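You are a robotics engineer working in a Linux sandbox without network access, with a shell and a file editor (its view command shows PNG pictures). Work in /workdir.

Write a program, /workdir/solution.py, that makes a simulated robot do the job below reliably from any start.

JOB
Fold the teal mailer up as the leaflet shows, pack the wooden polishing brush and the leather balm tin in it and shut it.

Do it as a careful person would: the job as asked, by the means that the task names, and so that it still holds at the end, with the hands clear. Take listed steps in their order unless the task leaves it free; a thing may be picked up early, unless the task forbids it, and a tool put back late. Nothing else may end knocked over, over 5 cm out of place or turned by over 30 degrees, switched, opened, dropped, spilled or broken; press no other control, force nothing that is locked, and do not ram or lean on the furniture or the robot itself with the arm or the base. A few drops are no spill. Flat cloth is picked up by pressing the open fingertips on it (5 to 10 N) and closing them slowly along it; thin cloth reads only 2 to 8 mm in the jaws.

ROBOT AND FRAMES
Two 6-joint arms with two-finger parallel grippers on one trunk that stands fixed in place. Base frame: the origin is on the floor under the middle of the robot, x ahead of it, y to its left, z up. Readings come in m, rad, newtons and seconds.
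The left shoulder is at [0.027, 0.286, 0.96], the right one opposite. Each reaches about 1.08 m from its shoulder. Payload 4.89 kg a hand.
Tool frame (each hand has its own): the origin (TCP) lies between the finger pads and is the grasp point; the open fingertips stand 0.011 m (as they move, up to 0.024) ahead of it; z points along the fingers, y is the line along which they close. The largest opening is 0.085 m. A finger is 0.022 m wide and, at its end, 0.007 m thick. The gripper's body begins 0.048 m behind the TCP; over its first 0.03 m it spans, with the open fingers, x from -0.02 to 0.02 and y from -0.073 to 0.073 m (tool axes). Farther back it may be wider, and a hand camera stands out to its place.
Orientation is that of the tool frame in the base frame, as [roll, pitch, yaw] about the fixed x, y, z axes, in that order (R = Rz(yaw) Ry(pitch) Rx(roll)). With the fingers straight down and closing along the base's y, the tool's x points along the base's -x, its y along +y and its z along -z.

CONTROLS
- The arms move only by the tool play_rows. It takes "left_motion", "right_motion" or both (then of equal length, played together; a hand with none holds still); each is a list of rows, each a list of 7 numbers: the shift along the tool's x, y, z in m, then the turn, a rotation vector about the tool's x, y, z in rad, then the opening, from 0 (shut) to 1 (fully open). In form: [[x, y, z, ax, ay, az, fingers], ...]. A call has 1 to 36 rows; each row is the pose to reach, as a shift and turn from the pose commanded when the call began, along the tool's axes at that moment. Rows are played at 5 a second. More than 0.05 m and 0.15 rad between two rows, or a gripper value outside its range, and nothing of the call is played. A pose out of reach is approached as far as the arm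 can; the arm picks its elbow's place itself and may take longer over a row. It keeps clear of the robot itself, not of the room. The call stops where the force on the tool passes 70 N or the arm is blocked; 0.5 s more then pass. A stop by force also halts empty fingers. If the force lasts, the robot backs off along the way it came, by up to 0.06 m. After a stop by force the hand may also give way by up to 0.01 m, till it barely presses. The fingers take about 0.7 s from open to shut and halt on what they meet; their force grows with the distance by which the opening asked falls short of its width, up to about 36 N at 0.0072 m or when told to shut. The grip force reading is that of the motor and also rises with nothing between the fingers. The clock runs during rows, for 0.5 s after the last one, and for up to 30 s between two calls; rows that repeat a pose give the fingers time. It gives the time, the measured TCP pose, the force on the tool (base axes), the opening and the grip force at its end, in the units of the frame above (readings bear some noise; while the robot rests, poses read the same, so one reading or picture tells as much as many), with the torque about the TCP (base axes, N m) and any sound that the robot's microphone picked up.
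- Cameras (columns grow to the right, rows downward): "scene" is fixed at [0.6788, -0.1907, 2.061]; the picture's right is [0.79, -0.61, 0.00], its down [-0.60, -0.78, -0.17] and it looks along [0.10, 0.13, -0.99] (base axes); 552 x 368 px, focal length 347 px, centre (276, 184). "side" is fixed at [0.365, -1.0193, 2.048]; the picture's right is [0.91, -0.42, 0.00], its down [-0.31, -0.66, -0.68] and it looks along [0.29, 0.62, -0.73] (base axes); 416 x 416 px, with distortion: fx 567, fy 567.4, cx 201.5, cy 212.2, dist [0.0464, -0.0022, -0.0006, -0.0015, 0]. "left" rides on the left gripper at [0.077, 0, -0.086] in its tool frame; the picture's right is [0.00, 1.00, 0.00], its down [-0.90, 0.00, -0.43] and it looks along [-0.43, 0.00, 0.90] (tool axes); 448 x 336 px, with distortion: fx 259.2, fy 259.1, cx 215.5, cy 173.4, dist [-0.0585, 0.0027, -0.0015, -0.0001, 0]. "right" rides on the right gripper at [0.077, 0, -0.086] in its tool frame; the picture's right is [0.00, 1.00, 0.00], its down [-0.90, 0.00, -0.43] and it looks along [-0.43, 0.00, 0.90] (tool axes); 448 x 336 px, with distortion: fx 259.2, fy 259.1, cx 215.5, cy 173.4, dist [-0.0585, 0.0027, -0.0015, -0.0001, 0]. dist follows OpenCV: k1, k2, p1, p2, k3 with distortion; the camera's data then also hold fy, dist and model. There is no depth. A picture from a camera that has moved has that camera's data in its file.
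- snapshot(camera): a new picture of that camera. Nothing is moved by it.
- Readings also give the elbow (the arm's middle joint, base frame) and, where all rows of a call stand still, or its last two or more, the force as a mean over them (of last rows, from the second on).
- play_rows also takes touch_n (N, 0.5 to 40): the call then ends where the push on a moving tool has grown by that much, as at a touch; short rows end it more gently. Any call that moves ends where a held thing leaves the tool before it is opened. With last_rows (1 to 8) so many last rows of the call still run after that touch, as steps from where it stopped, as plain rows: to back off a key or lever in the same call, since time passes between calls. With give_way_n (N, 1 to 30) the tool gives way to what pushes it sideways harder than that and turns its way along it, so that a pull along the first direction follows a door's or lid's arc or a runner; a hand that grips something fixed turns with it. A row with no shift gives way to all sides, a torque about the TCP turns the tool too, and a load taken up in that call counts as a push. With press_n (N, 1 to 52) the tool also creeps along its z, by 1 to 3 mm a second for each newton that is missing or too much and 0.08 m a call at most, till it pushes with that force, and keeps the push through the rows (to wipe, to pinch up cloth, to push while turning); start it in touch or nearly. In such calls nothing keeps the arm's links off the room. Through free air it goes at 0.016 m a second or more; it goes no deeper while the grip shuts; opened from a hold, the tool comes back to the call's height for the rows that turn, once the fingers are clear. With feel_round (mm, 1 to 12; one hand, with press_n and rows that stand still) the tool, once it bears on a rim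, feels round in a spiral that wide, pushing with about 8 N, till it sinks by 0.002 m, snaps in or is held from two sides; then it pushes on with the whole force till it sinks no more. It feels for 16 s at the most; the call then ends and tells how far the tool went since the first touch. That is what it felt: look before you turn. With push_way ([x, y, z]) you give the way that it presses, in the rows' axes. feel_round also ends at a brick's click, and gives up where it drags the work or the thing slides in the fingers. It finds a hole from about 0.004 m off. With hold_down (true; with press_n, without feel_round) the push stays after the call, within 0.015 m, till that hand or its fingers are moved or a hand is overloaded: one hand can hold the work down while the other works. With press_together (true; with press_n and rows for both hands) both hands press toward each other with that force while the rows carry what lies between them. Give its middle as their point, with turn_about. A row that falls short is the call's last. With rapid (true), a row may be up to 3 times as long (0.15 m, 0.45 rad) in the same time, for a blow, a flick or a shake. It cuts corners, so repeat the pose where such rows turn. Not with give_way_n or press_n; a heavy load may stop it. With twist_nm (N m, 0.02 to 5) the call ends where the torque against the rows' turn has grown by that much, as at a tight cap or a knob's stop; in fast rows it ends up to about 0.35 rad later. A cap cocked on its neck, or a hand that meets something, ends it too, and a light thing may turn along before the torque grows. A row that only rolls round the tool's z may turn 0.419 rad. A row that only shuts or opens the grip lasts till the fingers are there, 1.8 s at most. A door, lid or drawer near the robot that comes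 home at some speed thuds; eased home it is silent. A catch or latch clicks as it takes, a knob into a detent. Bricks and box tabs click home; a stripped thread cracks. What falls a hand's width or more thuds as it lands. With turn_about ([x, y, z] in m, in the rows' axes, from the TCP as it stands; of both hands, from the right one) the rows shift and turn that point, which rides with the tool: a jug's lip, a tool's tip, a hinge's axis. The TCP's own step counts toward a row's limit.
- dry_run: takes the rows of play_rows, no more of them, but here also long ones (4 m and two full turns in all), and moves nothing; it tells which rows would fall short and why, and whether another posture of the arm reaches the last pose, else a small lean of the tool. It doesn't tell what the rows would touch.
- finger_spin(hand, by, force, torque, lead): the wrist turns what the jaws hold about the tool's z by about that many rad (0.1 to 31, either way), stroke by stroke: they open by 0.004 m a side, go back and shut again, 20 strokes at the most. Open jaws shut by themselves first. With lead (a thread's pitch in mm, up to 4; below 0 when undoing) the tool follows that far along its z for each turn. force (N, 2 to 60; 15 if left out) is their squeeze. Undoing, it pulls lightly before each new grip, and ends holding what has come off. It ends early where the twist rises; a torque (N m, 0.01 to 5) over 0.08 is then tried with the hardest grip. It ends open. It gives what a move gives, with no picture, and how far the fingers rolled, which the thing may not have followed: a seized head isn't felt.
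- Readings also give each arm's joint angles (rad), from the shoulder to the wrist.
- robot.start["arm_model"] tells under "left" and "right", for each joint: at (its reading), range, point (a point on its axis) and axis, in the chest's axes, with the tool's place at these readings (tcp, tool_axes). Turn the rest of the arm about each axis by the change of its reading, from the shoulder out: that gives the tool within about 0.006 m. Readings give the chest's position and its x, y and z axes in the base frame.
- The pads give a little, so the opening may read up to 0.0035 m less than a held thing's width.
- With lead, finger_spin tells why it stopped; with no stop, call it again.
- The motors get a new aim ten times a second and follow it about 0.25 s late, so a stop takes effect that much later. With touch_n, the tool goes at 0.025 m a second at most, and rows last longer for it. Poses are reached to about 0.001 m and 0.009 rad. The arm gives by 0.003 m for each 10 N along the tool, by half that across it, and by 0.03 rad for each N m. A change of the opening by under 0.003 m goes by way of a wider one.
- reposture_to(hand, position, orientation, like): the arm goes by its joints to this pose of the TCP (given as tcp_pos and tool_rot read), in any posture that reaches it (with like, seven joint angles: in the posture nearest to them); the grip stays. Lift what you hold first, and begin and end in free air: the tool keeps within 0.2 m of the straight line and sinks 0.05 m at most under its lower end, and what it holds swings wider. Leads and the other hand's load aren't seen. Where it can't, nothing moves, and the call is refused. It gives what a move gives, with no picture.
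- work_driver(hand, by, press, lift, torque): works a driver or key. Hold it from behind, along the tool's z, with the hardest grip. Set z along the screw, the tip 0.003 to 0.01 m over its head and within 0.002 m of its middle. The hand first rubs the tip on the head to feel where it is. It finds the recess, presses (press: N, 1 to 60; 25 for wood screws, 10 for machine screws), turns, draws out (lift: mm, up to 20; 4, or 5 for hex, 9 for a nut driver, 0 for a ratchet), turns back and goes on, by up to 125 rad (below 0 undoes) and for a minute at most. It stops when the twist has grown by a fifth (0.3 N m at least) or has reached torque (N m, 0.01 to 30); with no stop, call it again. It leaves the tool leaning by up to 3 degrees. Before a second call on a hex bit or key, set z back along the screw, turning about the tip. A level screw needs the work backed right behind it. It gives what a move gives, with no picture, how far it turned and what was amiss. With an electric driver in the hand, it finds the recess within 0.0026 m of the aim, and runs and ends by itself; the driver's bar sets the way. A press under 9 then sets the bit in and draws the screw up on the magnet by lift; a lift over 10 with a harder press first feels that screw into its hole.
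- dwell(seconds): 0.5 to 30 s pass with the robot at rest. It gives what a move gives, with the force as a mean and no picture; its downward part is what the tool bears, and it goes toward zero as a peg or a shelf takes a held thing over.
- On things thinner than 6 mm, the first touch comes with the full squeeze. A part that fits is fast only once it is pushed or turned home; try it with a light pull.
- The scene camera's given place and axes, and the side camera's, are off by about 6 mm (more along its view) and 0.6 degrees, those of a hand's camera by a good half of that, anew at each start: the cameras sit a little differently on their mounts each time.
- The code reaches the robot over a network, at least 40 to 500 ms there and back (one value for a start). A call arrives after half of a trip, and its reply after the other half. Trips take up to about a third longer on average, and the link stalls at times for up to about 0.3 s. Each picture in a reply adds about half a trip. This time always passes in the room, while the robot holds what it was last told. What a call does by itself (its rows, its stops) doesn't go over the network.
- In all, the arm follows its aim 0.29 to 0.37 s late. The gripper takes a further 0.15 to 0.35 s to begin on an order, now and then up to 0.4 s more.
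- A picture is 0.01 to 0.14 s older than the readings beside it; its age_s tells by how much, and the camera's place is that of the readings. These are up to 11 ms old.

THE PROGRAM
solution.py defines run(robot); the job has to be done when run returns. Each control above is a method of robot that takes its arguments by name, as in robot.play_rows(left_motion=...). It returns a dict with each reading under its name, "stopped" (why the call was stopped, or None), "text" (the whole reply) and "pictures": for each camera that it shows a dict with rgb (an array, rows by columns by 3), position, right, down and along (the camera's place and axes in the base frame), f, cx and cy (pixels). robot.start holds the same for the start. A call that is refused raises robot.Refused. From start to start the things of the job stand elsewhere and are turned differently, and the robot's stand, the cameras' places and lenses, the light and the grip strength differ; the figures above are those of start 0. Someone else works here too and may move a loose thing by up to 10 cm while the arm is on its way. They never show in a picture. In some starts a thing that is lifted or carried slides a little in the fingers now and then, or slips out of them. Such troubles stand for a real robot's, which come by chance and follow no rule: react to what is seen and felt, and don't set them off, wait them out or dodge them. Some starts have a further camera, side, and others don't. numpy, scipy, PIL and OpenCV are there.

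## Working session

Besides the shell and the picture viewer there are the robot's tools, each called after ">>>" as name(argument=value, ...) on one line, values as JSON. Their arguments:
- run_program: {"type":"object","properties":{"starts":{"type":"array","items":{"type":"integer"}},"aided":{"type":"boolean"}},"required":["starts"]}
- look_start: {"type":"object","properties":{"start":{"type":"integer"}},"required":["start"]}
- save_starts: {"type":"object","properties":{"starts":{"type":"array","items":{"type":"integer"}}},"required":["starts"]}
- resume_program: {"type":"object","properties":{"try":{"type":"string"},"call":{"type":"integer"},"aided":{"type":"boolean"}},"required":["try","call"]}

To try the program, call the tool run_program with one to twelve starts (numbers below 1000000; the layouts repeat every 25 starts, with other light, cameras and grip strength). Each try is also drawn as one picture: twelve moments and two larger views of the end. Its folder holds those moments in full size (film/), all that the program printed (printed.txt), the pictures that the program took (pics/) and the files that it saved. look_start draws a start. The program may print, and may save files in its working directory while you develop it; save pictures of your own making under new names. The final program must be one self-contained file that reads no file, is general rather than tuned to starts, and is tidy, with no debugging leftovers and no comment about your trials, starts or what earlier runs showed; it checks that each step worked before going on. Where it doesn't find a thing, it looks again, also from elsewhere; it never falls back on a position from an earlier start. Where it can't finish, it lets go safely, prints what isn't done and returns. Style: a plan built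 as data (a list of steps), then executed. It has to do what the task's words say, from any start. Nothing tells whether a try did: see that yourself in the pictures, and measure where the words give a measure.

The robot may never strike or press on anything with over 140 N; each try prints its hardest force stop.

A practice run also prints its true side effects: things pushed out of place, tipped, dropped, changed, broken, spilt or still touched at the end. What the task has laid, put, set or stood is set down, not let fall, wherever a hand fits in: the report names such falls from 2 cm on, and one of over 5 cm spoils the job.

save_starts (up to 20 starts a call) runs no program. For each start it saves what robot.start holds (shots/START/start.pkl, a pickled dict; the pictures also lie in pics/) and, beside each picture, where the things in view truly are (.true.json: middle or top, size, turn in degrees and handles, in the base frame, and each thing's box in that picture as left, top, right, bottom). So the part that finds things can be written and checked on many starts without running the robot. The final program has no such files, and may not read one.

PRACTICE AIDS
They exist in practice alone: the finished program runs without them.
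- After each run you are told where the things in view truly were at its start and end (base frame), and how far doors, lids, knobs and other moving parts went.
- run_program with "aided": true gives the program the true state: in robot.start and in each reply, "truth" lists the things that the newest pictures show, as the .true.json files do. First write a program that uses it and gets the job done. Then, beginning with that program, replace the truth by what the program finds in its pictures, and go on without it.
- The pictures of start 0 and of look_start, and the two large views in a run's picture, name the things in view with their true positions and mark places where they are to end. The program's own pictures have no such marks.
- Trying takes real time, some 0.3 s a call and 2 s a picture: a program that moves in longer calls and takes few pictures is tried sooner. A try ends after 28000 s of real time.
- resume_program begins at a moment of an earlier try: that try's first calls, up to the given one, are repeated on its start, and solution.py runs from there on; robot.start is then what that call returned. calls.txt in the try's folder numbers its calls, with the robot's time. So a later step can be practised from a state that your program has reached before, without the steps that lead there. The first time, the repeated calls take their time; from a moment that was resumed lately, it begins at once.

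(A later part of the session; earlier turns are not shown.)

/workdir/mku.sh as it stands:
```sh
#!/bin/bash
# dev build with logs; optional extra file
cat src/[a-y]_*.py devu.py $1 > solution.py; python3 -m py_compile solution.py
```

```bash
cd /workdir && cat src/e_pack.py src/f_job.py src/g_plan.py
```

```text
class Item:
    """A thing to pack: its body, its looks (colour and shape; upright first), its place in the mailer and how it is held."""

    def __init__(self, name, hand, body, looks, place, camera, lean):
        self.name, self.hand, self.body, self.looks = name, hand, body, looks
        self.length, self.width, self.height = np.ptp(body, axis=0)
        self.place, self.camera, self.lean = place, camera, lean

    def grip(self, frame, gap, back=0.0):
        """The hand's pose on the item that lies in `frame`, raised by `back`: straight up at first, then along the fingers."""
        ahead = (self.length - self.width) * 0.08 - max(0, back - 36) * np.tan(np.radians(self.lean))
        return frame.pose((ahead, 0, self.height - 14 + back), 180, (-self.lean, 0), gap)

    def nearest(self, frame, yaw):
        """Of the frames that describe the item as it lies in `frame`, the one whose yaw is nearest to this."""
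        turn = (frame.yaw - yaw + 90) % 180 - 90 if self.length > self.width else 0
        return Frame(*frame.origin, yaw + turn)

    def packed(self, box):
        return Frame(*box.world((*self.place, CARD)), box.yaw + self.camera - 180)


BRUSH_BODY, TIN_BODY = rounded_block(110, 32, 0, 29, 4), cylinder(54, 0, 24)
BRUSH = Item("wooden polishing brush", "right", BRUSH_BODY,
             [(wood, rounded_block(110, 32, 19, 29, 4)), (wood_or_bristles, BRUSH_BODY)], (4, 24), 232, 15)
TIN = Item("leather balm tin", "left", TIN_BODY,
           [(green, cylinder(47, 24, 24)), (bare_metal, TIN_BODY), (metal_or_green, on_edge(TIN_BODY))], (23, -37), 144, 20)


def lies_well(item, frame, box):
    """Whether the item lies below the mailer's rim and clear of where the flap and the wings come down."""
    u, v, w = box.local(frame.world(item.body)).T
    return u.min() > -54 and u.max() < 65 and abs(v).max() < 88 and w.max() < HEIGHT - 5


def shove_aside(job, hand):
    """Draws the mailer toward this hand's side by the inside of its wall, away from a thing that lies against it."""
    job.hands.one(hand, [job.box.pose((-8, v, w), 180, (-20, 0), side=SIDE[hand])
                         for v, w in ((60, 170), (60, 48), (85, 48), (160, 48), (140, 52), (140, 170))], step=20)
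    job.look()


def pick(job, item):
    """Finds the item on the counter, takes aim from close by and grips it."""
    hands, hand = job.hands, item.hand
    frame = job.find(item)
    u, v, _ = job.box.local(frame.origin)
    if abs(u) < HALF_DEPTH + 70 and abs(v) < HALF_WIDTH + 75:
        shove_aside(job, "right" if v > 0 else "left")
        frame = job.find(item)
    for back in (150, 70, 70, 70, 70):
        aimed = item.nearest(frame, job.edge.yaw)
        hands.one(hand, [item.grip(aimed, JAWS, back)])
        frame = job.locate(item, job.views(hand), [0], job.on_counter)
        if frame is None:
            raise Failed(f"the {item.name} is not where it was")
        job.log_item(item, frame, back)
        if back < 100 and np.linalg.norm(frame.origin - aimed.origin) < 0.008:
            break
    frame, wide = item.nearest(frame, aimed.yaw), item.width + 26
    grip = item.grip(frame, item.width)
    hands.one(hand, [item.grip(frame, wide, 70), item.grip(frame, wide, 32)])
    if hands.one(hand, [(*grip[:2], wide)], step=5, touch_n=10):
        raise Failed(f"a finger met something beside the {item.name}")
    hands.one(hand, [shut(grip)] * 2)
    job.log('gripped')
    if abs(hands.width(hand) - item.width + 2) > 6:
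        raise Failed(f"the {item.name} is not squarely in the jaws")
    hands.carrying = True
    job.handled.add(item)
    hands.one(hand, [shut(lifted(grip, 15))])


def put(job, item):
    """Carries the item in over the rim and lowers it till it touches the floor."""
    hands, hand, goal = job.hands, item.hand, item.packed(job.box)

    def carried(u, v, w):
        return shut(item.grip(Frame(*job.box.world((u, SIDE[hand] * v, w)), goal.yaw), item.width))

    def above(height):
        return shut(item.grip(goal, item.width, height))
    hands.one(hand, [carried(0, 215, 15), carried(-30, 190, HEIGHT + 18), carried(-30, 60, HEIGHT + 18),
                     above(HEIGHT + 12), above(36), above(18)])
    job.log('over')
    if hands.width(hand) < item.width - 10:
        raise Failed(f"the {item.name} has slipped out")
    hands.one(hand, [above(-7)], step=2, touch_n=4)
    job.log('down')
    p, R, _ = hands.aim[hand]
    hands.carrying = False
    hands.one(hand, [(p, R, item.width + 7)] * 2)
    job.log('open')
    hands.one(hand, [item.grip(goal, item.width + 7, 30), item.grip(goal, item.width + 7, 100), clear_of_lid(job, hand)])
    job.log('out')


def clear_of_lid(job, hand):
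    return job.box.pose((-80, 180, 170), 180, (-15, 0), job.hands.aim[hand][2], side=SIDE[hand])


def slide_into_place(job, item, frame):
    """Presses the fingertips on an item that has fallen into the mailer and draws it to its place."""
    hands, hand, goal = job.hands, item.hand, item.packed(job.box)
    top = Frame(*frame.world((0, 0, item.height)), goal.yaw)

    def above(place, back):
        return place.pose((-back * np.tan(np.radians(item.lean)) * (back > 50), 0, back), 180, (-item.lean, 0), 0, (PAD, 0))
    leave = hold_by_rim(job, OTHER[hand], [above(top, 120), above(top, 40)])
    if hands.one(hand, [above(top, CARD + 15 - job.box.local(top.origin)[2])], step=4, touch_n=3):
        job.log('on item')
        p, R, _ = hands.aim[hand]
        hands.one(hand, [(p + (goal.origin - frame.origin) * [1, 1, 0], R, 0)], step=4, press_n=5)
        job.log('slid')
    p, R, _ = hands.aim[hand]
    hands.one(hand, [(p - R[:, 2] * 0.1, R, 0), clear_of_lid(job, hand)])
    hands.one(OTHER[hand], leave)


def pack(job, item):
    hands, frame = job.hands, job.packed(item)
    if frame:
        return slide_into_place(job, item, frame)
    try:
        pick(job, item)
        put(job, item)
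    except Failed:
        if hands.carrying and (hands.width(item.hand) < item.width - 10 or "left the tool" in (hands.reply["stopped"] or "")):
            p, R, _ = hands.aim[item.hand]
            hands.carrying = False
            hands.one(item.hand, [(p - R[:, 2] * 0.11, R, item.width)])
            hands.trail = []
        raise


def check_packed(job, item):
    job.peer(OVERHEAD)
    frame = job.packed(item)
    return [] if frame and lies_well(item, frame, job.box) else [f"the {item.name} does not lie well in the mailer"]


TABLE_HEIGHT = 760.0    # where the search for the counter's height begins, mm
WORK_SIDE = -35.0       # the mailer is folded this far to the left of the robot's middle, mm
OVERVIEW = ((-110, 120, 280), 140, (-23, 19))     # where the hands wait and watch: place, camera's bearing, lean
OVERHEAD = ((-45, 95, 250), 90, (0, 5))           # from here the whole floor shows
SIDELONG = ((0, 220, 120), 90, (0, 45))           # from here the lid shows edge on
SURVEY = (((0, 120, 230), 90, (0, 10)), ((-10, 140, 230), 220, (0, 0)), OVERVIEW)


class Job:
    """What the robot knows of the mailer, the counter and its cameras, and its ways of finding out."""

    def __init__(self, robot):
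        self.robot, self.hands = robot, Hands(robot)
        self.state = {**dict.fromkeys(["x", "y", "yaw", *MAILER.names], 0.0), "z": TABLE_HEIGHT}
        self.edge = None
        self.sights = []        # the hands' latest pictures of the mailer
        self.handled = set()    # the items that have been lifted, and so may have fallen

    @property
    def box(self):
        return Frame(*(self.state[key] / 1000 for key in "xyz"), self.state["yaw"])

    @box.setter
    def box(self, frame):
        self.state.update(x=frame.origin[0] * 1000, y=frame.origin[1] * 1000, yaw=frame.yaw)

    def station(self, depth, beside=None):
        """The place square to the counter's edge and this far behind it."""
        return Frame(*self.edge.world((depth, self.edge.local(beside.origin)[1] if beside else WORK_SIDE, 0)), self.edge.yaw)

    def over_floor(self, point):
        u, v, _ = self.box.local(point)
        return abs(u) < HALF_DEPTH and abs(v) < HALF_WIDTH

    def within_reach(self, point):
        u, v, _ = self.edge.local(point)
        return 0 < u < 480 and abs(v) < 600

    def on_counter(self, point):
        return self.within_reach(point) and not self.over_floor(point)

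    def views(self, *names):
        return [View(name, self.robot.snapshot(camera=name)["pictures"][name], self.hands.width(name) if name in HANDS else None)
                for name in names]

    def stand(self, place, camera, lean):
        """Brings both open hands to mirrored posts above the mailer."""
        frame = Frame(*self.box.origin, 0)
        self.hands.move(**{hand: [frame.pose(place, camera, lean, JAWS, side=SIDE[hand])] for hand in HANDS})
        self.hands.trail = [dict(self.hands.aim)]

    def peer(self, post):
        """Takes pictures from this post, then stands back."""
        self.stand(*post)
        self.sights = self.views(*HANDS)
        if post != OVERVIEW:
            self.stand(*OVERVIEW)

    def look(self, result=None):
        """Stands back and sees how the mailer is now; `result` is what the last step should have changed."""
        for _ in range(4):
            self.peer(OVERVIEW)
            state = track(self.state, self.sights, result or {})
            self.log_look(state, result)
            if agreement(state, self.sights) < 0.6:
                self.state = search(self.state, self.views("scene"), self.state["yaw"] + np.arange(-60, 61, 15))
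            elif np.hypot(state["x"] - self.state["x"], state["y"] - self.state["y"]) > 45:
                self.state.update({key: state[key] for key in ("x", "y", "yaw")})    # look again from right above it
            else:
                self.state = state
                return
            if not self.within_reach(self.box.origin):
                break
        raise Failed("the mailer does not show as it should")

    def glance(self):
        """Whether the mailer still lies where it was seen, judged from where the hands are."""
        views = self.views(*HANDS)
        seen = refine(self.state, views, {"x": 10, "y": 10, "yaw": 5})
        dprint('   glance', round(agreement(seen, views), 2), [round(seen[k] - self.state[k], 1) for k in ("x", "y", "yaw")])
        return agreement(seen, views) > 0.45 and all(abs(seen[key] - self.state[key]) < 3 for key in ("x", "y", "yaw"))

    def locate(self, item, views, heights, allowed):
        """The frame under the item, at one of these heights above the counter; None if it does not show."""
        looks = item.looks if item in self.handled else item.looks[:1]
        frames = (spot(*look, views, self.state, self.state["z"] + np.array(heights), allowed) for look in looks)
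        return next(filter(None, frames), None)

    def packed(self, item):
        """Where the last look shows the item in the mailer, or None."""
        if item not in self.handled:
            return None
        return self.locate(item, self.sights, np.arange(CARD, HEIGHT + 5, 10), self.over_floor)

    def find(self, item):
        """Looks for the item on the counter: from afar, then with its hand from several posts."""
        frame = spot(*item.looks[0], self.views("scene"), self.state, [self.state["z"]], self.on_counter)
        for u, v in ((40, 290), (130, 420), (-60, 220), (-60, 420)):
            if frame is None:
                post = Frame(*self.box.origin, 0).pose((u, v, 300), 180, (0, 0), JAWS, side=SIDE[item.hand])
                self.hands.one(item.hand, [post])
                frame = self.locate(item, self.views(item.hand), [0], self.on_counter)
        if frame is None:
            raise Failed(f"the {item.name} is nowhere to be seen")
        return frame


def spot_sheet(job):
    """Finds the flat mailer roughly, taking the arms out of the way if they hide it."""
    for aside in (None, 400, 560):
        if aside:
            stance = Frame(0.45, 0, 1.15, 0)
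            job.hands.move(**{hand: [stance.pose((0, aside, 0), 180, (-20, 0), JAWS, side=SIDE[hand])] for hand in HANDS})
        for name in ("scene", *HANDS):
            views = job.views(name)
            state = search(job.state, views, range(-180, 180, 15), z=40)
            state = refine(state, views, {"x": 50, "y": 50, "z": 50, "yaw": 20})
            found, due = evidence(state, views).sum(1)
            if found > max(120, 0.6 * due):
                return state
    raise Failed("the mailer is nowhere to be seen")


def feel_height(job):
    """The counter's height, from a light touch on the card (mm)."""
    hands = job.hands
    hands.one("left", [job.box.pose((0, 30, w), 180) for w in (40, 12)])
    for w in (-2, -6, -10):
        hands.one("left", [job.box.pose((0, 30, w), 180)], step=5)
        hands.wait(0.5)
        if hands.force("left")[2] > 6:
            height = hands.measured("left")[0][2] * 1000 - tip_reach(0) - CARD + 0.5
            hands.one("left", [job.box.pose((0, 60, 100), 180)])
            return height
    raise Failed("the fingers did not meet the mailer")


def survey(job):
    """Views the flat mailer from all sides. Its known shape tells how the cameras sit."""
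    job.state = spot_sheet(job)
    views = []
    for post in SURVEY:
        job.stand(*post)
        views += job.views(*HANDS)
    state = climb(job.state, lambda trial: overlap(trial, views), {"x": 16, "y": 16, "z": 8, "yaw": 4})
    state = refine(state, views, {"x": 50, "y": 50, "z": 20, "yaw": 20})
    views += job.views("scene")
    spread = {(name, k): (2.5 if k < 3 else 0.25) * (1 if name in HANDS else 2.5) for name in (*HANDS, "scene") for k in range(6)}
    spread.update(x=50, y=50, yaw=20)
    state = refine(state, views, {**spread, "z": 20}, (9, 9, 6, 4, 3, 2, 2))
    dprint('survey', {k: round(float(state[k]), 1) for k in ("x", "y", "z", "yaw")}, [round(float(agreement(state, [v])), 2) for v in views])
    if any(max(agreement(state, [view]) for view in views[k:k + 2]) < 0.7 for k in range(0, len(views) - 1, 2)):
        raise Failed("the views of the mailer do not agree")
    job.state = state
    job.state = refine({**state, "z": feel_height(job)}, views, spread, (3, 2, 2))
    job.edge = counter_edge(job.state, views)
    dprint('edge', job.edge.origin, job.edge.yaw)


def bring(job, depth, slack, turn):
    """Slides the mailer till it lies `depth` behind the counter's edge and square to it, within `slack` mm and `turn` degrees."""
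    for _ in range(5):
        u, v, _ = job.edge.local(job.box.origin)
        askew = abs(job.box.yaw - job.edge.yaw)
        if abs(u - depth) < slack and askew < turn and (abs(v - WORK_SIDE) < 30 or job.state["back wall"] > 30):
            return
        if job.state["front wall"] < 30:
            square_up(job, depth)
        elif u - depth > max(slack / 2, 5 * (askew - turn)):
            draw_forward(job, "right", depth)
        else:
            push_back(job, "right", max(depth, u + 5 * askew + 10))
        job.look()
    raise Failed("the mailer would not slide into place")


class Step(NamedTuple):
    what: str
    action: Callable
    arguments: tuple = ()
    station: tuple = ()     # where the mailer has to lie first: depth behind the edge, slack (mm), slack (degrees)
    result: dict = {}       # the crease angles that the step leaves
    slack: float = 16.0     # how many degrees these may fall short
    check: Callable = None  # a closer look, with the same arguments; it returns what is amiss


def ears(side, angle):
    return {f"{side} front ear": angle, f"{side} back ear": angle}


def side_wall(side, outer, top, inner):
    return {f"{side} outer wall": outer, f"{side} wall top": top, f"{side} inner wall": inner}


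PLAN = [
    Step("find the mailer", survey),
    Step("raise the back wall", raise_back_wall, (), (66, 7, 4), {"back wall": 77}),
    Step("raise the front wall", raise_front_wall, (), (66, 25, 20), {"front wall": 79}),
    Step("fold the right ears in", fold_ears, ("right",), (66, 40, 22), ears("right", 80)),
    Step("fold the left ears in", fold_ears, ("left",), (66, 40, 22), ears("left", 80)),
    Step("crease the left side wall", crease_side, ("left",), (32, 4, 2), side_wall("left", 52, 20, 13), 11),
    Step("lock the left side wall", lock_side, ("left",), (32, 30, 10),
         {"front wall": 89, "back wall": 86, **ears("left", 90), **side_wall("left", 90, 93, 87)}),
    Step("lock the right side wall", lock_side, ("right",), (32, 9, 4), {**ears("right", 90), **side_wall("right", 90, 93, 87)}),
    Step("fold the left wing in", fold_wing, ("left",), (78, 12, 6), {"left wing": 96}, 6),
    Step("fold the right wing in", fold_wing, ("right",), (78, 25, 12), {"right wing": 96}, 6),
    Step("crease the tuck flap", fold_tuck_flap, ("right",), (78, 25, 12), {"tuck flap": 44}, 10),
    Step("pack the polishing brush", pack, (BRUSH,), (78, 35, 15), check=check_packed),
    Step("pack the balm tin", pack, (TIN,), (78, 35, 15), check=check_packed),
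    Step("shut the lid", shut_lid, ("right",), (78, 30, 15), {"back wall": 91, "lid": 91, "tuck flap": 88}, check=check_lid),
]
TRIES = 5


def shortfall(job, step):
    """What the last look shows to be missing from the step's result."""
    folds = [f"the {name} stands at {job.state[name]:.0f} degrees" for name, angle in step.result.items()
             if job.state[name] < angle - step.slack]
    return folds or (step.check(job, *step.arguments) if step.check else [])


def perform(job, step):
    """Does the step and checks it, several times if need be. True if it is done."""
    for _ in range(TRIES):
        troubles = []
        try:
            if step.station:
                bring(job, *step.station)
            step.action(job, *step.arguments)
        except (Failed, job.robot.Refused) as trouble:
            troubles.append(str(trouble))
            job.hands.retrace()
        if job.edge:
            job.look(step.result)
            missing = shortfall(job, step)
            if not missing:
                return True
            troubles += missing
        print(f"Trying to {step.what}: {'; '.join(troubles)}.")
    return False


def run(robot):
    job, left_to_do = Job(robot), list(PLAN)
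    try:
        while left_to_do and perform(job, left_to_do[0]):
            left_to_do.pop(0)
    except (Failed, robot.Refused) as trouble:
        print(f"Stopping: {trouble}.")
    if left_to_do:
        print("Not done: " + ", ".join(step.what for step in left_to_do) + ".")
    else:
        print("The mailer is folded, packed and shut.")
```

```bash
cd /workdir && cat devu.py; echo -----; cat inj3.py; echo -----; cat inj2.py; ls runs | tail -30
```

```text
import builtins, pickle
def dprint(*a):
    with open('log.txt','a') as f: builtins.print(*a,file=f)
SHN={n:(''.join(w[0] for w in n.split()) if n[:4] in('left','righ') else n[0].upper()) for n in MAILER.names[1:]}
def _truth(r): return {t['name']:t for t in r.get('truth',[])}
def _tr(s):
    T=_truth(s.hands.reply); m=T.get('teal mailer')
    if not m: return ''
    return f" TRUE {s.box.local(m['centre']).round().astype(int).tolist()},{m['yaw']+90-s.box.yaw:.0f} "+' '.join(f"{k}={T[t]['now']:.0f}" for n,k in SHN.items() for t in ['teal mailer '+n.replace('wing','lid wing')] if t in T and abs(T[t]['now'])>1.5)
def _log(s,tag):
    r=s.hands.reply
    dprint(f"{tag} t={r.get('t',0):.0f}",'L',s.hands.force('left').round().astype(int).tolist(),'R',s.hands.force('right').round().astype(int).tolist(),*[h[0]+str(d.round().astype(int).tolist()) for h in HANDS for d in [(s.hands.measured(h)[0]-s.hands.aim[h][0])*1000] if abs(d).max()>1.5],f"w {s.hands.width('left'):.0f} {s.hands.width('right'):.0f}",*[l[:110] for l in r['text'].split('\n') if 'heard' in l],_tr(s))
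def _look(s,st,res):
    s.n=getattr(s,'n',0)+1
    dprint(f"== look{s.n} t={s.hands.reply['t']:.0f} {st['x']:.0f},{st['y']:.0f},{st['yaw']:.1f} a={agreement(st,s.sights):.2f}",' '.join(f'{k}={st[n]:.0f}' for n,k in SHN.items() if abs(st[n])>3),_tr(s))
    pickle.dump(dict(before=s.state,state=st,result=res),open(f'state{s.n:02d}.pkl','wb'))
Job.log=_log; Job.log_look=_look
Job.log_item=lambda s,it,f,b: dprint('   ',it.name,b,(f.origin*1000).round(1),round(f.yaw,1))
-----

# once per run (odd starts of the batch): the ears hold is lifted just before the stroke
_hbe=hold_by_ears; _n=[0]
def hold_by_ears(job,hand,approach):
    leave=_hbe(job,hand,approach); _n[0]+=1
    if _n[0]<=int(job.robot.start['left_tcp_pos'][0]*1e4)%3:
        job.log('INJECT lift'); job.hands.one(hand,[lifted(leave[0],25)])
    return leave
_print=print
def print(*a): dprint('PRINT',*a); _print(*[x[:60] for x in a]) if not a[0].startswith('Trying') else None
PLAN[:]=PLAN[:8]
-----

_play=Hands.play
def _wrap(k,step):
    act=step.action; done=[]
    def action(job,*a):
        rng=np.random.default_rng(int(job.robot.start['left_tcp_pos'][0]*1e4)*31+k)
        if done or rng.uniform()>0.6: return act(job,*a)
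        done.append(1); n=[0]; first=rng.integers(2,{1:8,2:4,3:5,4:5,5:3,6:8,7:7,8:5,9:5,10:5,13:6}[k]); f=rng.uniform(.25,.9)
        def play(rows,options):
            n[0]+=1
            if n[0]>=first and len(rows)>=4:
                m=max(1,int(f*len(rows))); del job.hands.play
                _play(job.hands,rows[:m],options); job.log(f'INJECT {step.what} call {n[0]} row {m}/{len(rows)}')
                raise Failed('inj')
            return _play(job.hands,rows,options)
        job.hands.play=play
        try: act(job,*a)
        finally: job.hands.__dict__.pop('play',None)
    return step._replace(action=action)
for _k in (*range(1,11),13): PLAN[_k]=_wrap(_k,PLAN[_k])
_print=print
def print(*a): dprint('PRINT',*a); _print(*[x[:60] for x in a]) if not a[0].startswith('Trying') else None
042_start135
042_start136
042_start137
042_start138
042_start139
042_start140
042_start141
042_start142
042_start143
042_start144
042_start145
043_start136
043_start139
044_start136
045_start136
046_start136
047_start139
048_start139
049_start139
050_start139
051_start139
052_start100
052_start101
052_start103
052_start114
052_start136
052_start139
053_start139
054_start139
055_start139
```

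```bash
cd /workdir && ./mku.sh && wc -l solution.py
```

```text
1396 solution.py
```

>>> run_program(starts=[139,136,101,103,114,122], aided=true)

```text
start 139: the program ran to its end; ended at 450 s after 217 calls; force stops 0; side effects: none; picture: runs/056_start139/film.png
truly, at the start (base frame, m): teal mailer middle [0.735, -0.012, 0.821], turned -62.0 degrees; wooden polishing brush middle [0.828, -0.391, 0.834], turned -126.0 degrees; teal mailer inside top [0.739, -0.011, 0.823], turned -62.0 degrees; leather balm tin middle [0.774, 0.295, 0.832], turned -51.0 degrees; teal mailer left inner wall middle [0.638, 0.167, 0.821], turned to 0.0 degrees (shut 90.0, open 0.0); teal mailer right front ear middle [0.714, -0.17, 0.821], turned to -0.0 degrees (shut 90.0, open 0.0); teal mailer left wall top middle [0.655, 0.137, 0.821], turned to 0.0 degrees (shut 90.0, open 0.0); teal mailer left front ear middle [0.591, 0.056, 0.821], turned to -0.0 degrees (shut 90.0, open 0.0); teal mailer left outer wall middle [0.671, 0.106, 0.821], turned to 0.0 degrees (shut 90.0, open 0.0); teal mailer right inner wall middle [0.833, -0.192, 0.821], turned to 0.0 degrees (shut 90.0, open 0.0); teal mailer right wall top middle [0.816, -0.162, 0.821], turned to 0.0 degrees (shut 90.0, open 0.0); teal mailer front wall middle [0.652, -0.058, 0.821], turned to 0.0 degrees (shut 90.0, open 0.0); teal mailer right outer wall middle [0.8, -0.131, 0.821], turned to 0.0 degrees (shut 90.0, open 0.0); teal mailer left back ear middle [0.757, 0.146, 0.821], turned to 0.0 degrees (shut 90.0, open 0.0); yellow polishing cloth middle [0.741, -0.625, 0.842]; teal mailer right back ear middle [0.88, -0.081, 0.821], turned to 0.0 degrees (shut 90.0, open 0.0)
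truly, at the end (base frame, m): teal mailer middle [0.672, -0.038, 0.821], turned -89.0 degrees; wooden polishing brush middle [0.677, -0.012, 0.837], turned -37.0 degrees; teal mailer inside top [0.676, -0.038, 0.823], turned -89.0 degrees; leather balm tin middle [0.698, -0.074, 0.835], turned -86.0 degrees; teal mailer left wall top middle [0.671, 0.063, 0.884], turned to 91.0 degrees (shut 90.0, open 0.0); teal mailer right wall top middle [0.673, -0.138, 0.884], turned to 91.9 degrees (shut 90.0, open 0.0); teal mailer right front ear middle [0.637, -0.138, 0.853], turned to 89.5 degrees (shut 90.0, open 0.0); teal mailer left front ear middle [0.635, 0.062, 0.853], turned to 89.5 degrees (shut 90.0, open 0.0); teal mailer right lid wing middle [0.673, -0.127, 0.859], turned to 95.5 degrees (shut 90.0, open 0.0); teal mailer left lid wing middle [0.671, 0.052, 0.859], turned to 95.5 degrees (shut 90.0, open 0.0); teal mailer lid middle [0.673, -0.038, 0.882], turned to 90.9 degrees (shut 90.0, open 0.0); teal mailer left outer wall middle [0.671, 0.066, 0.853], turned to 89.6 degrees (shut 90.0, open 0.0); teal mailer right outer wall middle [0.674, -0.141, 0.853], turned to 89.6 degrees (shut 90.0, open 0.0); teal mailer left inner wall middle [0.671, 0.059, 0.853], turned to 88.3 degrees (shut 90.0, open 0.0); teal mailer right inner wall middle [0.673, -0.134, 0.853], turned to 87.5 degrees (shut 90.0, open 0.0); teal mailer front wall middle [0.607, -0.038, 0.853], turned to 87.3 degrees (shut 90.0, open 0.0)
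truly, parts that move: teal mailer left inner wall turns from 90 (shut) to 0 (open) degrees: 0 at the start, 0 to 110.6 on the way, 88.3 at the end; teal mailer right front ear turns from 90 (shut) to 0 (open) degrees: -0 at the start, -1.8 to 155.6 on the way, 89.5 at the end; teal mailer left wall top turns from 90 (shut) to 0 (open) degrees: 0 at the start, 0 to 94 on the way, 91 at the end; teal mailer left front ear turns from 90 (shut) to 0 (open) degrees: -0 at the start, -1.8 to 154.6 on the way, 89.5 at the end; teal mailer left outer wall turns from 90 (shut) to 0 (open) degrees: 0 at the start, -0.1 to 95.7 on the way, 89.6 at the end; teal mailer right inner wall turns from 90 (shut) to 0 (open) degrees: 0 at the start, 0 to 108.8 on the way, 87.5 at the end; teal mailer right wall top turns from 90 (shut) to 0 (open) degrees: 0 at the start, 0 to 98.3 on the way, 91.9 at the end; teal mailer front wall turns from 90 (shut) to 0 (open) degrees: 0 at the start, -4.3 to 135.2 on the way, 87.3 at the end
The mailer is folded, packed and shut.

start 136: the program ran to its end; ended at 507 s after 212 calls; force stops 0; side effects: none; picture: runs/056_start136/film.png
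truly, at the start (base frame, m): teal mailer middle [0.743, -0.029, 0.821], turned -105.0 degrees; wooden polishing brush middle [0.761, -0.392, 0.834], turned -81.0 degrees; teal mailer inside top [0.746, -0.03, 0.823], turned -105.0 degrees; leather balm tin middle [0.762, 0.261, 0.832], turned -78.0 degrees; teal mailer left front ear middle [0.686, 0.121, 0.821], turned to -0.0 degrees (shut 90.0, open 0.0); teal mailer left inner wall middle [0.797, 0.168, 0.821], turned to 0.0 degrees (shut 90.0, open 0.0); teal mailer left wall top middle [0.788, 0.135, 0.821], turned to 0.0 degrees (shut 90.0, open 0.0); teal mailer left outer wall middle [0.778, 0.102, 0.821], turned to 0.0 degrees (shut 90.0, open 0.0); teal mailer right front ear middle [0.618, -0.127, 0.821], turned to -0.0 degrees (shut 90.0, open 0.0); teal mailer front wall middle [0.651, -0.003, 0.821], turned to 0.0 degrees (shut 90.0, open 0.0); teal mailer right inner wall middle [0.688, -0.225, 0.821], turned to 0.0 degrees (shut 90.0, open 0.0); teal mailer right wall top middle [0.697, -0.192, 0.821], turned to 0.0 degrees (shut 90.0, open 0.0); teal mailer right outer wall middle [0.707, -0.159, 0.821], turned to 0.0 degrees (shut 90.0, open 0.0); teal mailer left back ear middle [0.868, 0.07, 0.821], turned to 0.0 degrees (shut 90.0, open 0.0); brush drawer middle [0.76, 0.345, 0.686], slid to 0.0 (shut 0.0, open 0.36); teal mailer right back ear middle [0.799, -0.178, 0.821], turned to 0.0 degrees (shut 90.0, open 0.0)
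truly, at the end (base frame, m): teal mailer middle [0.676, -0.041, 0.821], turned -89.0 degrees; wooden polishing brush middle [0.681, -0.017, 0.837], turned -37.0 degrees; teal mailer inside top [0.68, -0.041, 0.823], turned -89.0 degrees; leather balm tin middle [0.7, -0.079, 0.835], turned -113.0 degrees; teal mailer left wall top middle [0.674, 0.059, 0.884], turned to 91.3 degrees (shut 90.0, open 0.0); teal mailer right wall top middle [0.677, -0.141, 0.884], turned to 92.0 degrees (shut 90.0, open 0.0); teal mailer left front ear middle [0.637, 0.058, 0.853], turned to 89.5 degrees (shut 90.0, open 0.0); teal mailer right front ear middle [0.64, -0.142, 0.853], turned to 89.5 degrees (shut 90.0, open 0.0); teal mailer left lid wing middle [0.676, 0.049, 0.859], turned to 94.8 degrees (shut 90.0, open 0.0); teal mailer right lid wing middle [0.679, -0.131, 0.859], turned to 94.8 degrees (shut 90.0, open 0.0); teal mailer left outer wall middle [0.674, 0.062, 0.853], turned to 89.6 degrees (shut 90.0, open 0.0); teal mailer left inner wall middle [0.674, 0.055, 0.853], turned to 88.0 degrees (shut 90.0, open 0.0); teal mailer right outer wall middle [0.677, -0.145, 0.853], turned to 89.6 degrees (shut 90.0, open 0.0); teal mailer right inner wall middle [0.677, -0.138, 0.853], turned to 87.4 degrees (shut 90.0, open 0.0); teal mailer lid middle [0.678, -0.041, 0.882], turned to 92.9 degrees (shut 90.0, open 0.0); teal mailer front wall middle [0.61, -0.042, 0.853], turned to 86.7 degrees (shut 90.0, open 0.0)
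truly, parts that move: teal mailer left front ear turns from 90 (shut) to 0 (open) degrees: -0 at the start, -0 to 153.9 on the way, 89.5 at the end; teal mailer left inner wall turns from 90 (shut) to 0 (open) degrees: 0 at the start, 0 to 109.2 on the way, 88 at the end; teal mailer left wall top turns from 90 (shut) to 0 (open) degrees: 0 at the start, 0 to 94.5 on the way, 91.3 at the end; teal mailer left outer wall turns from 90 (shut) to 0 (open) degrees: 0 at the start, 0 to 96.6 on the way, 89.6 at the end; teal mailer right front ear turns from 90 (shut) to 0 (open) degrees: -0 at the start, -0 to 153.3 on the way, 89.5 at the end; teal mailer front wall turns from 90 (shut) to 0 (open) degrees: 0 at the start, -4 to 131.9 on the way, 86.7 at the end; teal mailer right inner wall turns from 90 (shut) to 0 (open) degrees: 0 at the start, 0 to 109 on the way, 87.4 at the end; teal mailer right wall top turns from 90 (shut) to 0 (open) degrees: 0 at the start, 0 to 98.4 on the way, 92 at the end
The mailer is folded, packed and shut.

start 101: the program ran to its end; ended at 501 s after 211 calls; force stops 0; side effects: none; picture: runs/056_start101/film.png
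truly, at the start (base frame, m): teal mailer middle [0.76, -0.09, 0.821], turned -103.0 degrees; wooden polishing brush middle [0.844, -0.354, 0.834], turned -106.0 degrees; teal mailer inside top [0.764, -0.091, 0.823], turned -103.0 degrees; leather balm tin middle [0.8, 0.32, 0.832], turned -95.0 degrees; teal mailer right front ear middle [0.638, -0.193, 0.821], turned to -0.0 degrees (shut 90.0, open 0.0); teal mailer right inner wall middle [0.712, -0.289, 0.821], turned to 0.0 degrees (shut 90.0, open 0.0); teal mailer right wall top middle [0.72, -0.255, 0.821], turned to 0.0 degrees (shut 90.0, open 0.0); teal mailer right outer wall middle [0.728, -0.222, 0.821], turned to 0.0 degrees (shut 90.0, open 0.0); teal mailer right back ear middle [0.821, -0.237, 0.821], turned to 0.0 degrees (shut 90.0, open 0.0); teal mailer front wall middle [0.667, -0.068, 0.821], turned to 0.0 degrees (shut 90.0, open 0.0); teal mailer left front ear middle [0.698, 0.057, 0.821], turned to -0.0 degrees (shut 90.0, open 0.0); teal mailer back wall middle [0.853, -0.113, 0.821], turned to -0.0 degrees (shut 90.0, open 0.0); teal mailer right lid wing middle [0.918, -0.247, 0.821], turned to 0.0 degrees (shut 90.0, open 0.0); lace drawer middle [0.76, -0.217, 0.686], slid to 0.0 (shut 0.0, open 0.36); teal mailer left inner wall middle [0.807, 0.108, 0.821], turned to 0.0 degrees (shut 90.0, open 0.0)
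truly, at the end (base frame, m): teal mailer middle [0.677, -0.041, 0.821], turned -89.0 degrees; wooden polishing brush middle [0.682, -0.017, 0.837], turned -37.0 degrees; teal mailer inside top [0.681, -0.041, 0.823], turned -89.0 degrees; leather balm tin middle [0.7, -0.076, 0.835], turned -131.0 degrees; teal mailer left wall top middle [0.675, 0.059, 0.884], turned to 91.9 degrees (shut 90.0, open 0.0); teal mailer right wall top middle [0.68, -0.142, 0.884], turned to 93.2 degrees (shut 90.0, open 0.0); teal mailer left front ear middle [0.639, 0.058, 0.852], turned to 89.6 degrees (shut 90.0, open 0.0); teal mailer right front ear middle [0.644, -0.142, 0.852], turned to 89.6 degrees (shut 90.0, open 0.0); teal mailer left lid wing middle [0.675, 0.049, 0.859], turned to 94.2 degrees (shut 90.0, open 0.0); teal mailer left outer wall middle [0.675, 0.062, 0.853], turned to 89.6 degrees (shut 90.0, open 0.0); teal mailer left inner wall middle [0.675, 0.055, 0.853], turned to 87.4 degrees (shut 90.0, open 0.0); teal mailer lid middle [0.678, -0.041, 0.882], turned to 90.9 degrees (shut 90.0, open 0.0); teal mailer right lid wing middle [0.679, -0.131, 0.859], turned to 94.9 degrees (shut 90.0, open 0.0); teal mailer right outer wall middle [0.68, -0.145, 0.853], turned to 89.6 degrees (shut 90.0, open 0.0); teal mailer right inner wall middle [0.68, -0.138, 0.853], turned to 86.1 degrees (shut 90.0, open 0.0); teal mailer front wall middle [0.613, -0.043, 0.853], turned to 88.5 degrees (shut 90.0, open 0.0)
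truly, parts that move: teal mailer right front ear turns from 90 (shut) to 0 (open) degrees: -0 at the start, -0 to 156 on the way, 89.6 at the end; teal mailer right inner wall turns from 90 (shut) to 0 (open) degrees: 0 at the start, 0 to 109.2 on the way, 86.1 at the end; teal mailer right wall top turns from 90 (shut) to 0 (open) degrees: 0 at the start, 0 to 98.3 on the way, 93.2 at the end; teal mailer right outer wall turns from 90 (shut) to 0 (open) degrees: 0 at the start, 0 to 90.4 on the way, 89.6 at the end; teal mailer right back ear turns from 90 (shut) to 0 (open) degrees: 0 at the start, -0.9 to 152.6 on the way, 89.6 at the end; teal mailer front wall turns from 90 (shut) to 0 (open) degrees: 0 at the start, -4.9 to 133.8 on the way, 88.5 at the end; teal mailer left front ear turns from 90 (shut) to 0 (open) degrees: -0 at the start, -0 to 152.3 on the way, 89.6 at the end; teal mailer back wall turns from 90 (shut) to 0 (open) degrees: -0 at the start, -1.1 to 137.2 on the way, 91.2 at the end
The mailer is folded, packed and shut.

start 103: the program ran to its end; ended at 448 s after 208 calls; force stops 0; side effects: none; picture: runs/056_start103/film.png
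truly, at the start (base frame, m): teal mailer middle [0.746, -0.016, 0.821], turned -118.0 degrees; wooden polishing brush middle [0.742, -0.357, 0.834], turned -74.0 degrees; teal mailer inside top [0.75, -0.018, 0.823], turned -118.0 degrees; leather balm tin middle [0.774, 0.289, 0.832], turned -94.0 degrees; teal mailer right inner wall middle [0.65, -0.196, 0.821], turned to 0.0 degrees (shut 90.0, open 0.0); teal mailer right wall top middle [0.666, -0.166, 0.821], turned to 0.0 degrees (shut 90.0, open 0.0); teal mailer right front ear middle [0.602, -0.085, 0.821], turned to -0.0 degrees (shut 90.0, open 0.0); teal mailer right outer wall middle [0.682, -0.135, 0.821], turned to 0.0 degrees (shut 90.0, open 0.0); teal mailer left front ear middle [0.724, 0.142, 0.821], turned to -0.0 degrees (shut 90.0, open 0.0); teal mailer front wall middle [0.662, 0.029, 0.821], turned to 0.0 degrees (shut 90.0, open 0.0); teal mailer right back ear middle [0.768, -0.174, 0.821], turned to 0.0 degrees (shut 90.0, open 0.0); teal mailer left outer wall middle [0.81, 0.103, 0.821], turned to 0.0 degrees (shut 90.0, open 0.0); teal mailer left wall top middle [0.826, 0.134, 0.821], turned to 0.0 degrees (shut 90.0, open 0.0); teal mailer left inner wall middle [0.843, 0.164, 0.821], turned to 0.0 degrees (shut 90.0, open 0.0); teal mailer right lid wing middle [0.86, -0.208, 0.821], turned to 0.0 degrees (shut 90.0, open 0.0); teal mailer back wall middle [0.83, -0.061, 0.821], turned to -0.0 degrees (shut 90.0, open 0.0)
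truly, at the end (base frame, m): teal mailer middle [0.672, -0.041, 0.821], turned -90.0 degrees; wooden polishing brush middle [0.676, -0.016, 0.837], turned -38.0 degrees; teal mailer inside top [0.676, -0.041, 0.823], turned -90.0 degrees; leather balm tin middle [0.697, -0.078, 0.835], turned -129.0 degrees; teal mailer left wall top middle [0.672, 0.059, 0.884], turned to 91.6 degrees (shut 90.0, open 0.0); teal mailer right wall top middle [0.673, -0.141, 0.884], turned to 92.3 degrees (shut 90.0, open 0.0); teal mailer left front ear middle [0.636, 0.059, 0.853], turned to 89.5 degrees (shut 90.0, open 0.0); teal mailer right front ear middle [0.636, -0.141, 0.853], turned to 89.6 degrees (shut 90.0, open 0.0); teal mailer left lid wing middle [0.672, 0.049, 0.859], turned to 94.7 degrees (shut 90.0, open 0.0); teal mailer right lid wing middle [0.672, -0.131, 0.859], turned to 95.6 degrees (shut 90.0, open 0.0); teal mailer left outer wall middle [0.672, 0.062, 0.853], turned to 89.6 degrees (shut 90.0, open 0.0); teal mailer left inner wall middle [0.672, 0.055, 0.853], turned to 87.8 degrees (shut 90.0, open 0.0); teal mailer lid middle [0.673, -0.041, 0.882], turned to 90.9 degrees (shut 90.0, open 0.0); teal mailer right outer wall middle [0.673, -0.145, 0.853], turned to 89.6 degrees (shut 90.0, open 0.0); teal mailer right inner wall middle [0.673, -0.137, 0.853], turned to 87.1 degrees (shut 90.0, open 0.0); teal mailer front wall middle [0.607, -0.041, 0.853], turned to 88.1 degrees (shut 90.0, open 0.0)
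truly, parts that move: teal mailer right inner wall turns from 90 (shut) to 0 (open) degrees: 0 at the start, 0 to 109 on the way, 87.1 at the end; teal mailer right wall top turns from 90 (shut) to 0 (open) degrees: 0 at the start, 0 to 98.4 on the way, 92.3 at the end; teal mailer right front ear turns from 90 (shut) to 0 (open) degrees: -0 at the start, -2.1 to 156.5 on the way, 89.6 at the end; teal mailer right outer wall turns from 90 (shut) to 0 (open) degrees: 0 at the start, 0 to 90.4 on the way, 89.6 at the end; teal mailer left front ear turns from 90 (shut) to 0 (open) degrees: -0 at the start, -2.1 to 153.7 on the way, 89.5 at the end; teal mailer front wall turns from 90 (shut) to 0 (open) degrees: 0 at the start, -4.2 to 135.4 on the way, 88.1 at the end; teal mailer right back ear turns from 90 (shut) to 0 (open) degrees: 0 at the start, -0.9 to 152.2 on the way, 89.6 at the end; teal mailer left outer wall turns from 90 (shut) to 0 (open) degrees: 0 at the start, 0 to 95.9 on the way, 89.6 at the end
The mailer is folded, packed and shut.

start 114: the program ran to its end; ended at 412 s after 208 calls; force stops 0; side effects: none; picture: runs/056_start114/film.png
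truly, at the start (base frame, m): teal mailer middle [0.735, -0.012, 0.821], turned -62.0 degrees; wooden polishing brush middle [0.828, -0.391, 0.834], turned -126.0 degrees; teal mailer inside top [0.739, -0.011, 0.823], turned -62.0 degrees; leather balm tin middle [0.774, 0.295, 0.832], turned -51.0 degrees; teal mailer left inner wall middle [0.638, 0.167, 0.821], turned to 0.0 degrees (shut 90.0, open 0.0); teal mailer left wall top middle [0.655, 0.137, 0.821], turned to 0.0 degrees (shut 90.0, open 0.0); teal mailer left front ear middle [0.591, 0.056, 0.821], turned to -0.0 degrees (shut 90.0, open 0.0); teal mailer left outer wall middle [0.671, 0.106, 0.821], turned to 0.0 degrees (shut 90.0, open 0.0); teal mailer left back ear middle [0.757, 0.146, 0.821], turned to 0.0 degrees (shut 90.0, open 0.0); yellow polishing cloth middle [0.741, -0.625, 0.842]
truly, at the end (base frame, m): teal mailer middle [0.674, -0.038, 0.821], turned -89.0 degrees; wooden polishing brush middle [0.679, -0.017, 0.837], turned -37.0 degrees; teal mailer inside top [0.678, -0.038, 0.823], turned -89.0 degrees; leather balm tin middle [0.698, -0.076, 0.835], turned -87.0 degrees; teal mailer left wall top middle [0.673, 0.062, 0.884], turned to 91.9 degrees (shut 90.0, open 0.0); teal mailer right wall top middle [0.675, -0.139, 0.884], turned to 92.5 degrees (shut 90.0, open 0.0); teal mailer right front ear middle [0.638, -0.139, 0.853], turned to 89.5 degrees (shut 90.0, open 0.0); teal mailer left front ear middle [0.637, 0.061, 0.853], turned to 89.5 degrees (shut 90.0, open 0.0); teal mailer left lid wing middle [0.673, 0.052, 0.859], turned to 94.7 degrees (shut 90.0, open 0.0); teal mailer right lid wing middle [0.675, -0.128, 0.859], turned to 94.8 degrees (shut 90.0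, open 0.0); teal mailer left outer wall middle [0.673, 0.065, 0.853], turned to 89.6 degrees (shut 90.0, open 0.0); teal mailer right outer wall middle [0.675, -0.142, 0.853], turned to 89.6 degrees (shut 90.0, open 0.0); teal mailer left inner wall middle [0.673, 0.058, 0.853], turned to 87.5 degrees (shut 90.0, open 0.0); teal mailer right inner wall middle [0.675, -0.135, 0.853], turned to 86.8 degrees (shut 90.0, open 0.0); teal mailer lid middle [0.675, -0.038, 0.882], turned to 90.9 degrees (shut 90.0, open 0.0); teal mailer front wall middle [0.609, -0.039, 0.853], turned to 87.1 degrees (shut 90.0, open 0.0)
truly, parts that move: teal mailer left inner wall turns from 90 (shut) to 0 (open) degrees: 0 at the start, 0 to 107.5 on the way, 87.5 at the end; teal mailer left wall top turns from 90 (shut) to 0 (open) degrees: 0 at the start, 0 to 98.1 on the way, 91.9 at the end; teal mailer left front ear turns from 90 (shut) to 0 (open) degrees: -0 at the start, -2.3 to 155.3 on the way, 89.5 at the end; teal mailer left outer wall turns from 90 (shut) to 0 (open) degrees: 0 at the start, 0 to 95.9 on the way, 89.6 at the end; teal mailer left back ear turns from 90 (shut) to 0 (open) degrees: 0 at the start, -3.4 to 149.5 on the way, 89.6 at the end; teal mailer right front ear turns from 90 (shut) to 0 (open) degrees: -0 at the start, -2.3 to 154.2 on the way, 89.5 at the end; teal mailer right outer wall turns from 90 (shut) to 0 (open) degrees: 0 at the start, 0 to 90.4 on the way, 89.6 at the end; teal mailer right wall top turns from 90 (shut) to 0 (open) degrees: 0 at the start, 0 to 98.1 on the way, 92.5 at the end
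The mailer is folded, packed and shut.

start 122: the program ran to its end; ended at 434 s after 212 calls; force stops 0; side effects: none; picture: runs/056_start122/film.png
truly, at the start (base frame, m): teal mailer middle [0.758, -0.075, 0.821], turned -113.0 degrees; wooden polishing brush middle [0.837, -0.382, 0.834], turned -87.0 degrees; teal mailer inside top [0.762, -0.077, 0.823], turned -113.0 degrees; leather balm tin middle [0.785, 0.274, 0.832], turned -92.0 degrees; teal mailer left front ear middle [0.723, 0.081, 0.821], turned to -0.0 degrees (shut 90.0, open 0.0); teal mailer front wall middle [0.671, -0.037, 0.821], turned to 0.0 degrees (shut 90.0, open 0.0); teal mailer left wall top middle [0.826, 0.081, 0.821], turned to 0.0 degrees (shut 90.0, open 0.0); teal mailer left outer wall middle [0.812, 0.049, 0.821], turned to 0.0 degrees (shut 90.0, open 0.0); teal mailer left inner wall middle [0.839, 0.112, 0.821], turned to 0.0 degrees (shut 90.0, open 0.0); teal mailer right front ear middle [0.621, -0.156, 0.821], turned to -0.0 degrees (shut 90.0, open 0.0); yellow polishing cloth middle [0.741, -0.625, 0.842]; teal mailer left back ear middle [0.896, 0.006, 0.821], turned to 0.0 degrees (shut 90.0, open 0.0)
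truly, at the end (base frame, m): teal mailer middle [0.674, -0.047, 0.821], turned -89.0 degrees; wooden polishing brush middle [0.678, -0.022, 0.837], turned -38.0 degrees; teal mailer inside top [0.678, -0.047, 0.823], turned -89.0 degrees; leather balm tin middle [0.696, -0.084, 0.835], turned -128.0 degrees; teal mailer right wall top middle [0.675, -0.147, 0.884], turned to 92.3 degrees (shut 90.0, open 0.0); teal mailer left wall top middle [0.673, 0.053, 0.884], turned to 91.8 degrees (shut 90.0, open 0.0); teal mailer right front ear middle [0.638, -0.147, 0.853], turned to 89.5 degrees (shut 90.0, open 0.0); teal mailer left front ear middle [0.636, 0.053, 0.853], turned to 89.5 degrees (shut 90.0, open 0.0); teal mailer right lid wing middle [0.675, -0.136, 0.859], turned to 95.5 degrees (shut 90.0, open 0.0); teal mailer left lid wing middle [0.673, 0.043, 0.859], turned to 95.5 degrees (shut 90.0, open 0.0); teal mailer right outer wall middle [0.675, -0.15, 0.853], turned to 89.6 degrees (shut 90.0, open 0.0); teal mailer right inner wall middle [0.675, -0.143, 0.853], turned to 87.0 degrees (shut 90.0, open 0.0); teal mailer lid middle [0.675, -0.047, 0.882], turned to 90.9 degrees (shut 90.0, open 0.0); teal mailer left outer wall middle [0.673, 0.057, 0.853], turned to 89.6 degrees (shut 90.0, open 0.0); teal mailer left inner wall middle [0.673, 0.05, 0.853], turned to 87.5 degrees (shut 90.0, open 0.0); teal mailer front wall middle [0.609, -0.047, 0.853], turned to 86.7 degrees (shut 90.0, open 0.0)
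truly, parts that move: teal mailer left front ear turns from 90 (shut) to 0 (open) degrees: -0 at the start, -3 to 154.4 on the way, 89.5 at the end; teal mailer front wall turns from 90 (shut) to 0 (open) degrees: 0 at the start, -4.6 to 136 on the way, 86.7 at the end; teal mailer left wall top turns from 90 (shut) to 0 (open) degrees: 0 at the start, 0 to 94.7 on the way, 91.8 at the end; teal mailer left outer wall turns from 90 (shut) to 0 (open) degrees: 0 at the start, 0 to 95.9 on the way, 89.6 at the end; teal mailer left inner wall turns from 90 (shut) to 0 (open) degrees: 0 at the start, 0 to 109.2 on the way, 87.5 at the end; teal mailer right front ear turns from 90 (shut) to 0 (open) degrees: -0 at the start, -3 to 151.3 on the way, 89.5 at the end; teal mailer left back ear turns from 90 (shut) to 0 (open) degrees: 0 at the start, -3.1 to 150.8 on the way, 89.6 at the end; teal mailer right outer wall turns from 90 (shut) to 0 (open) degrees: 0 at the start, 0 to 90.4 on the way, 89.6 at the end
The mailer is folded, packed and shut.
```

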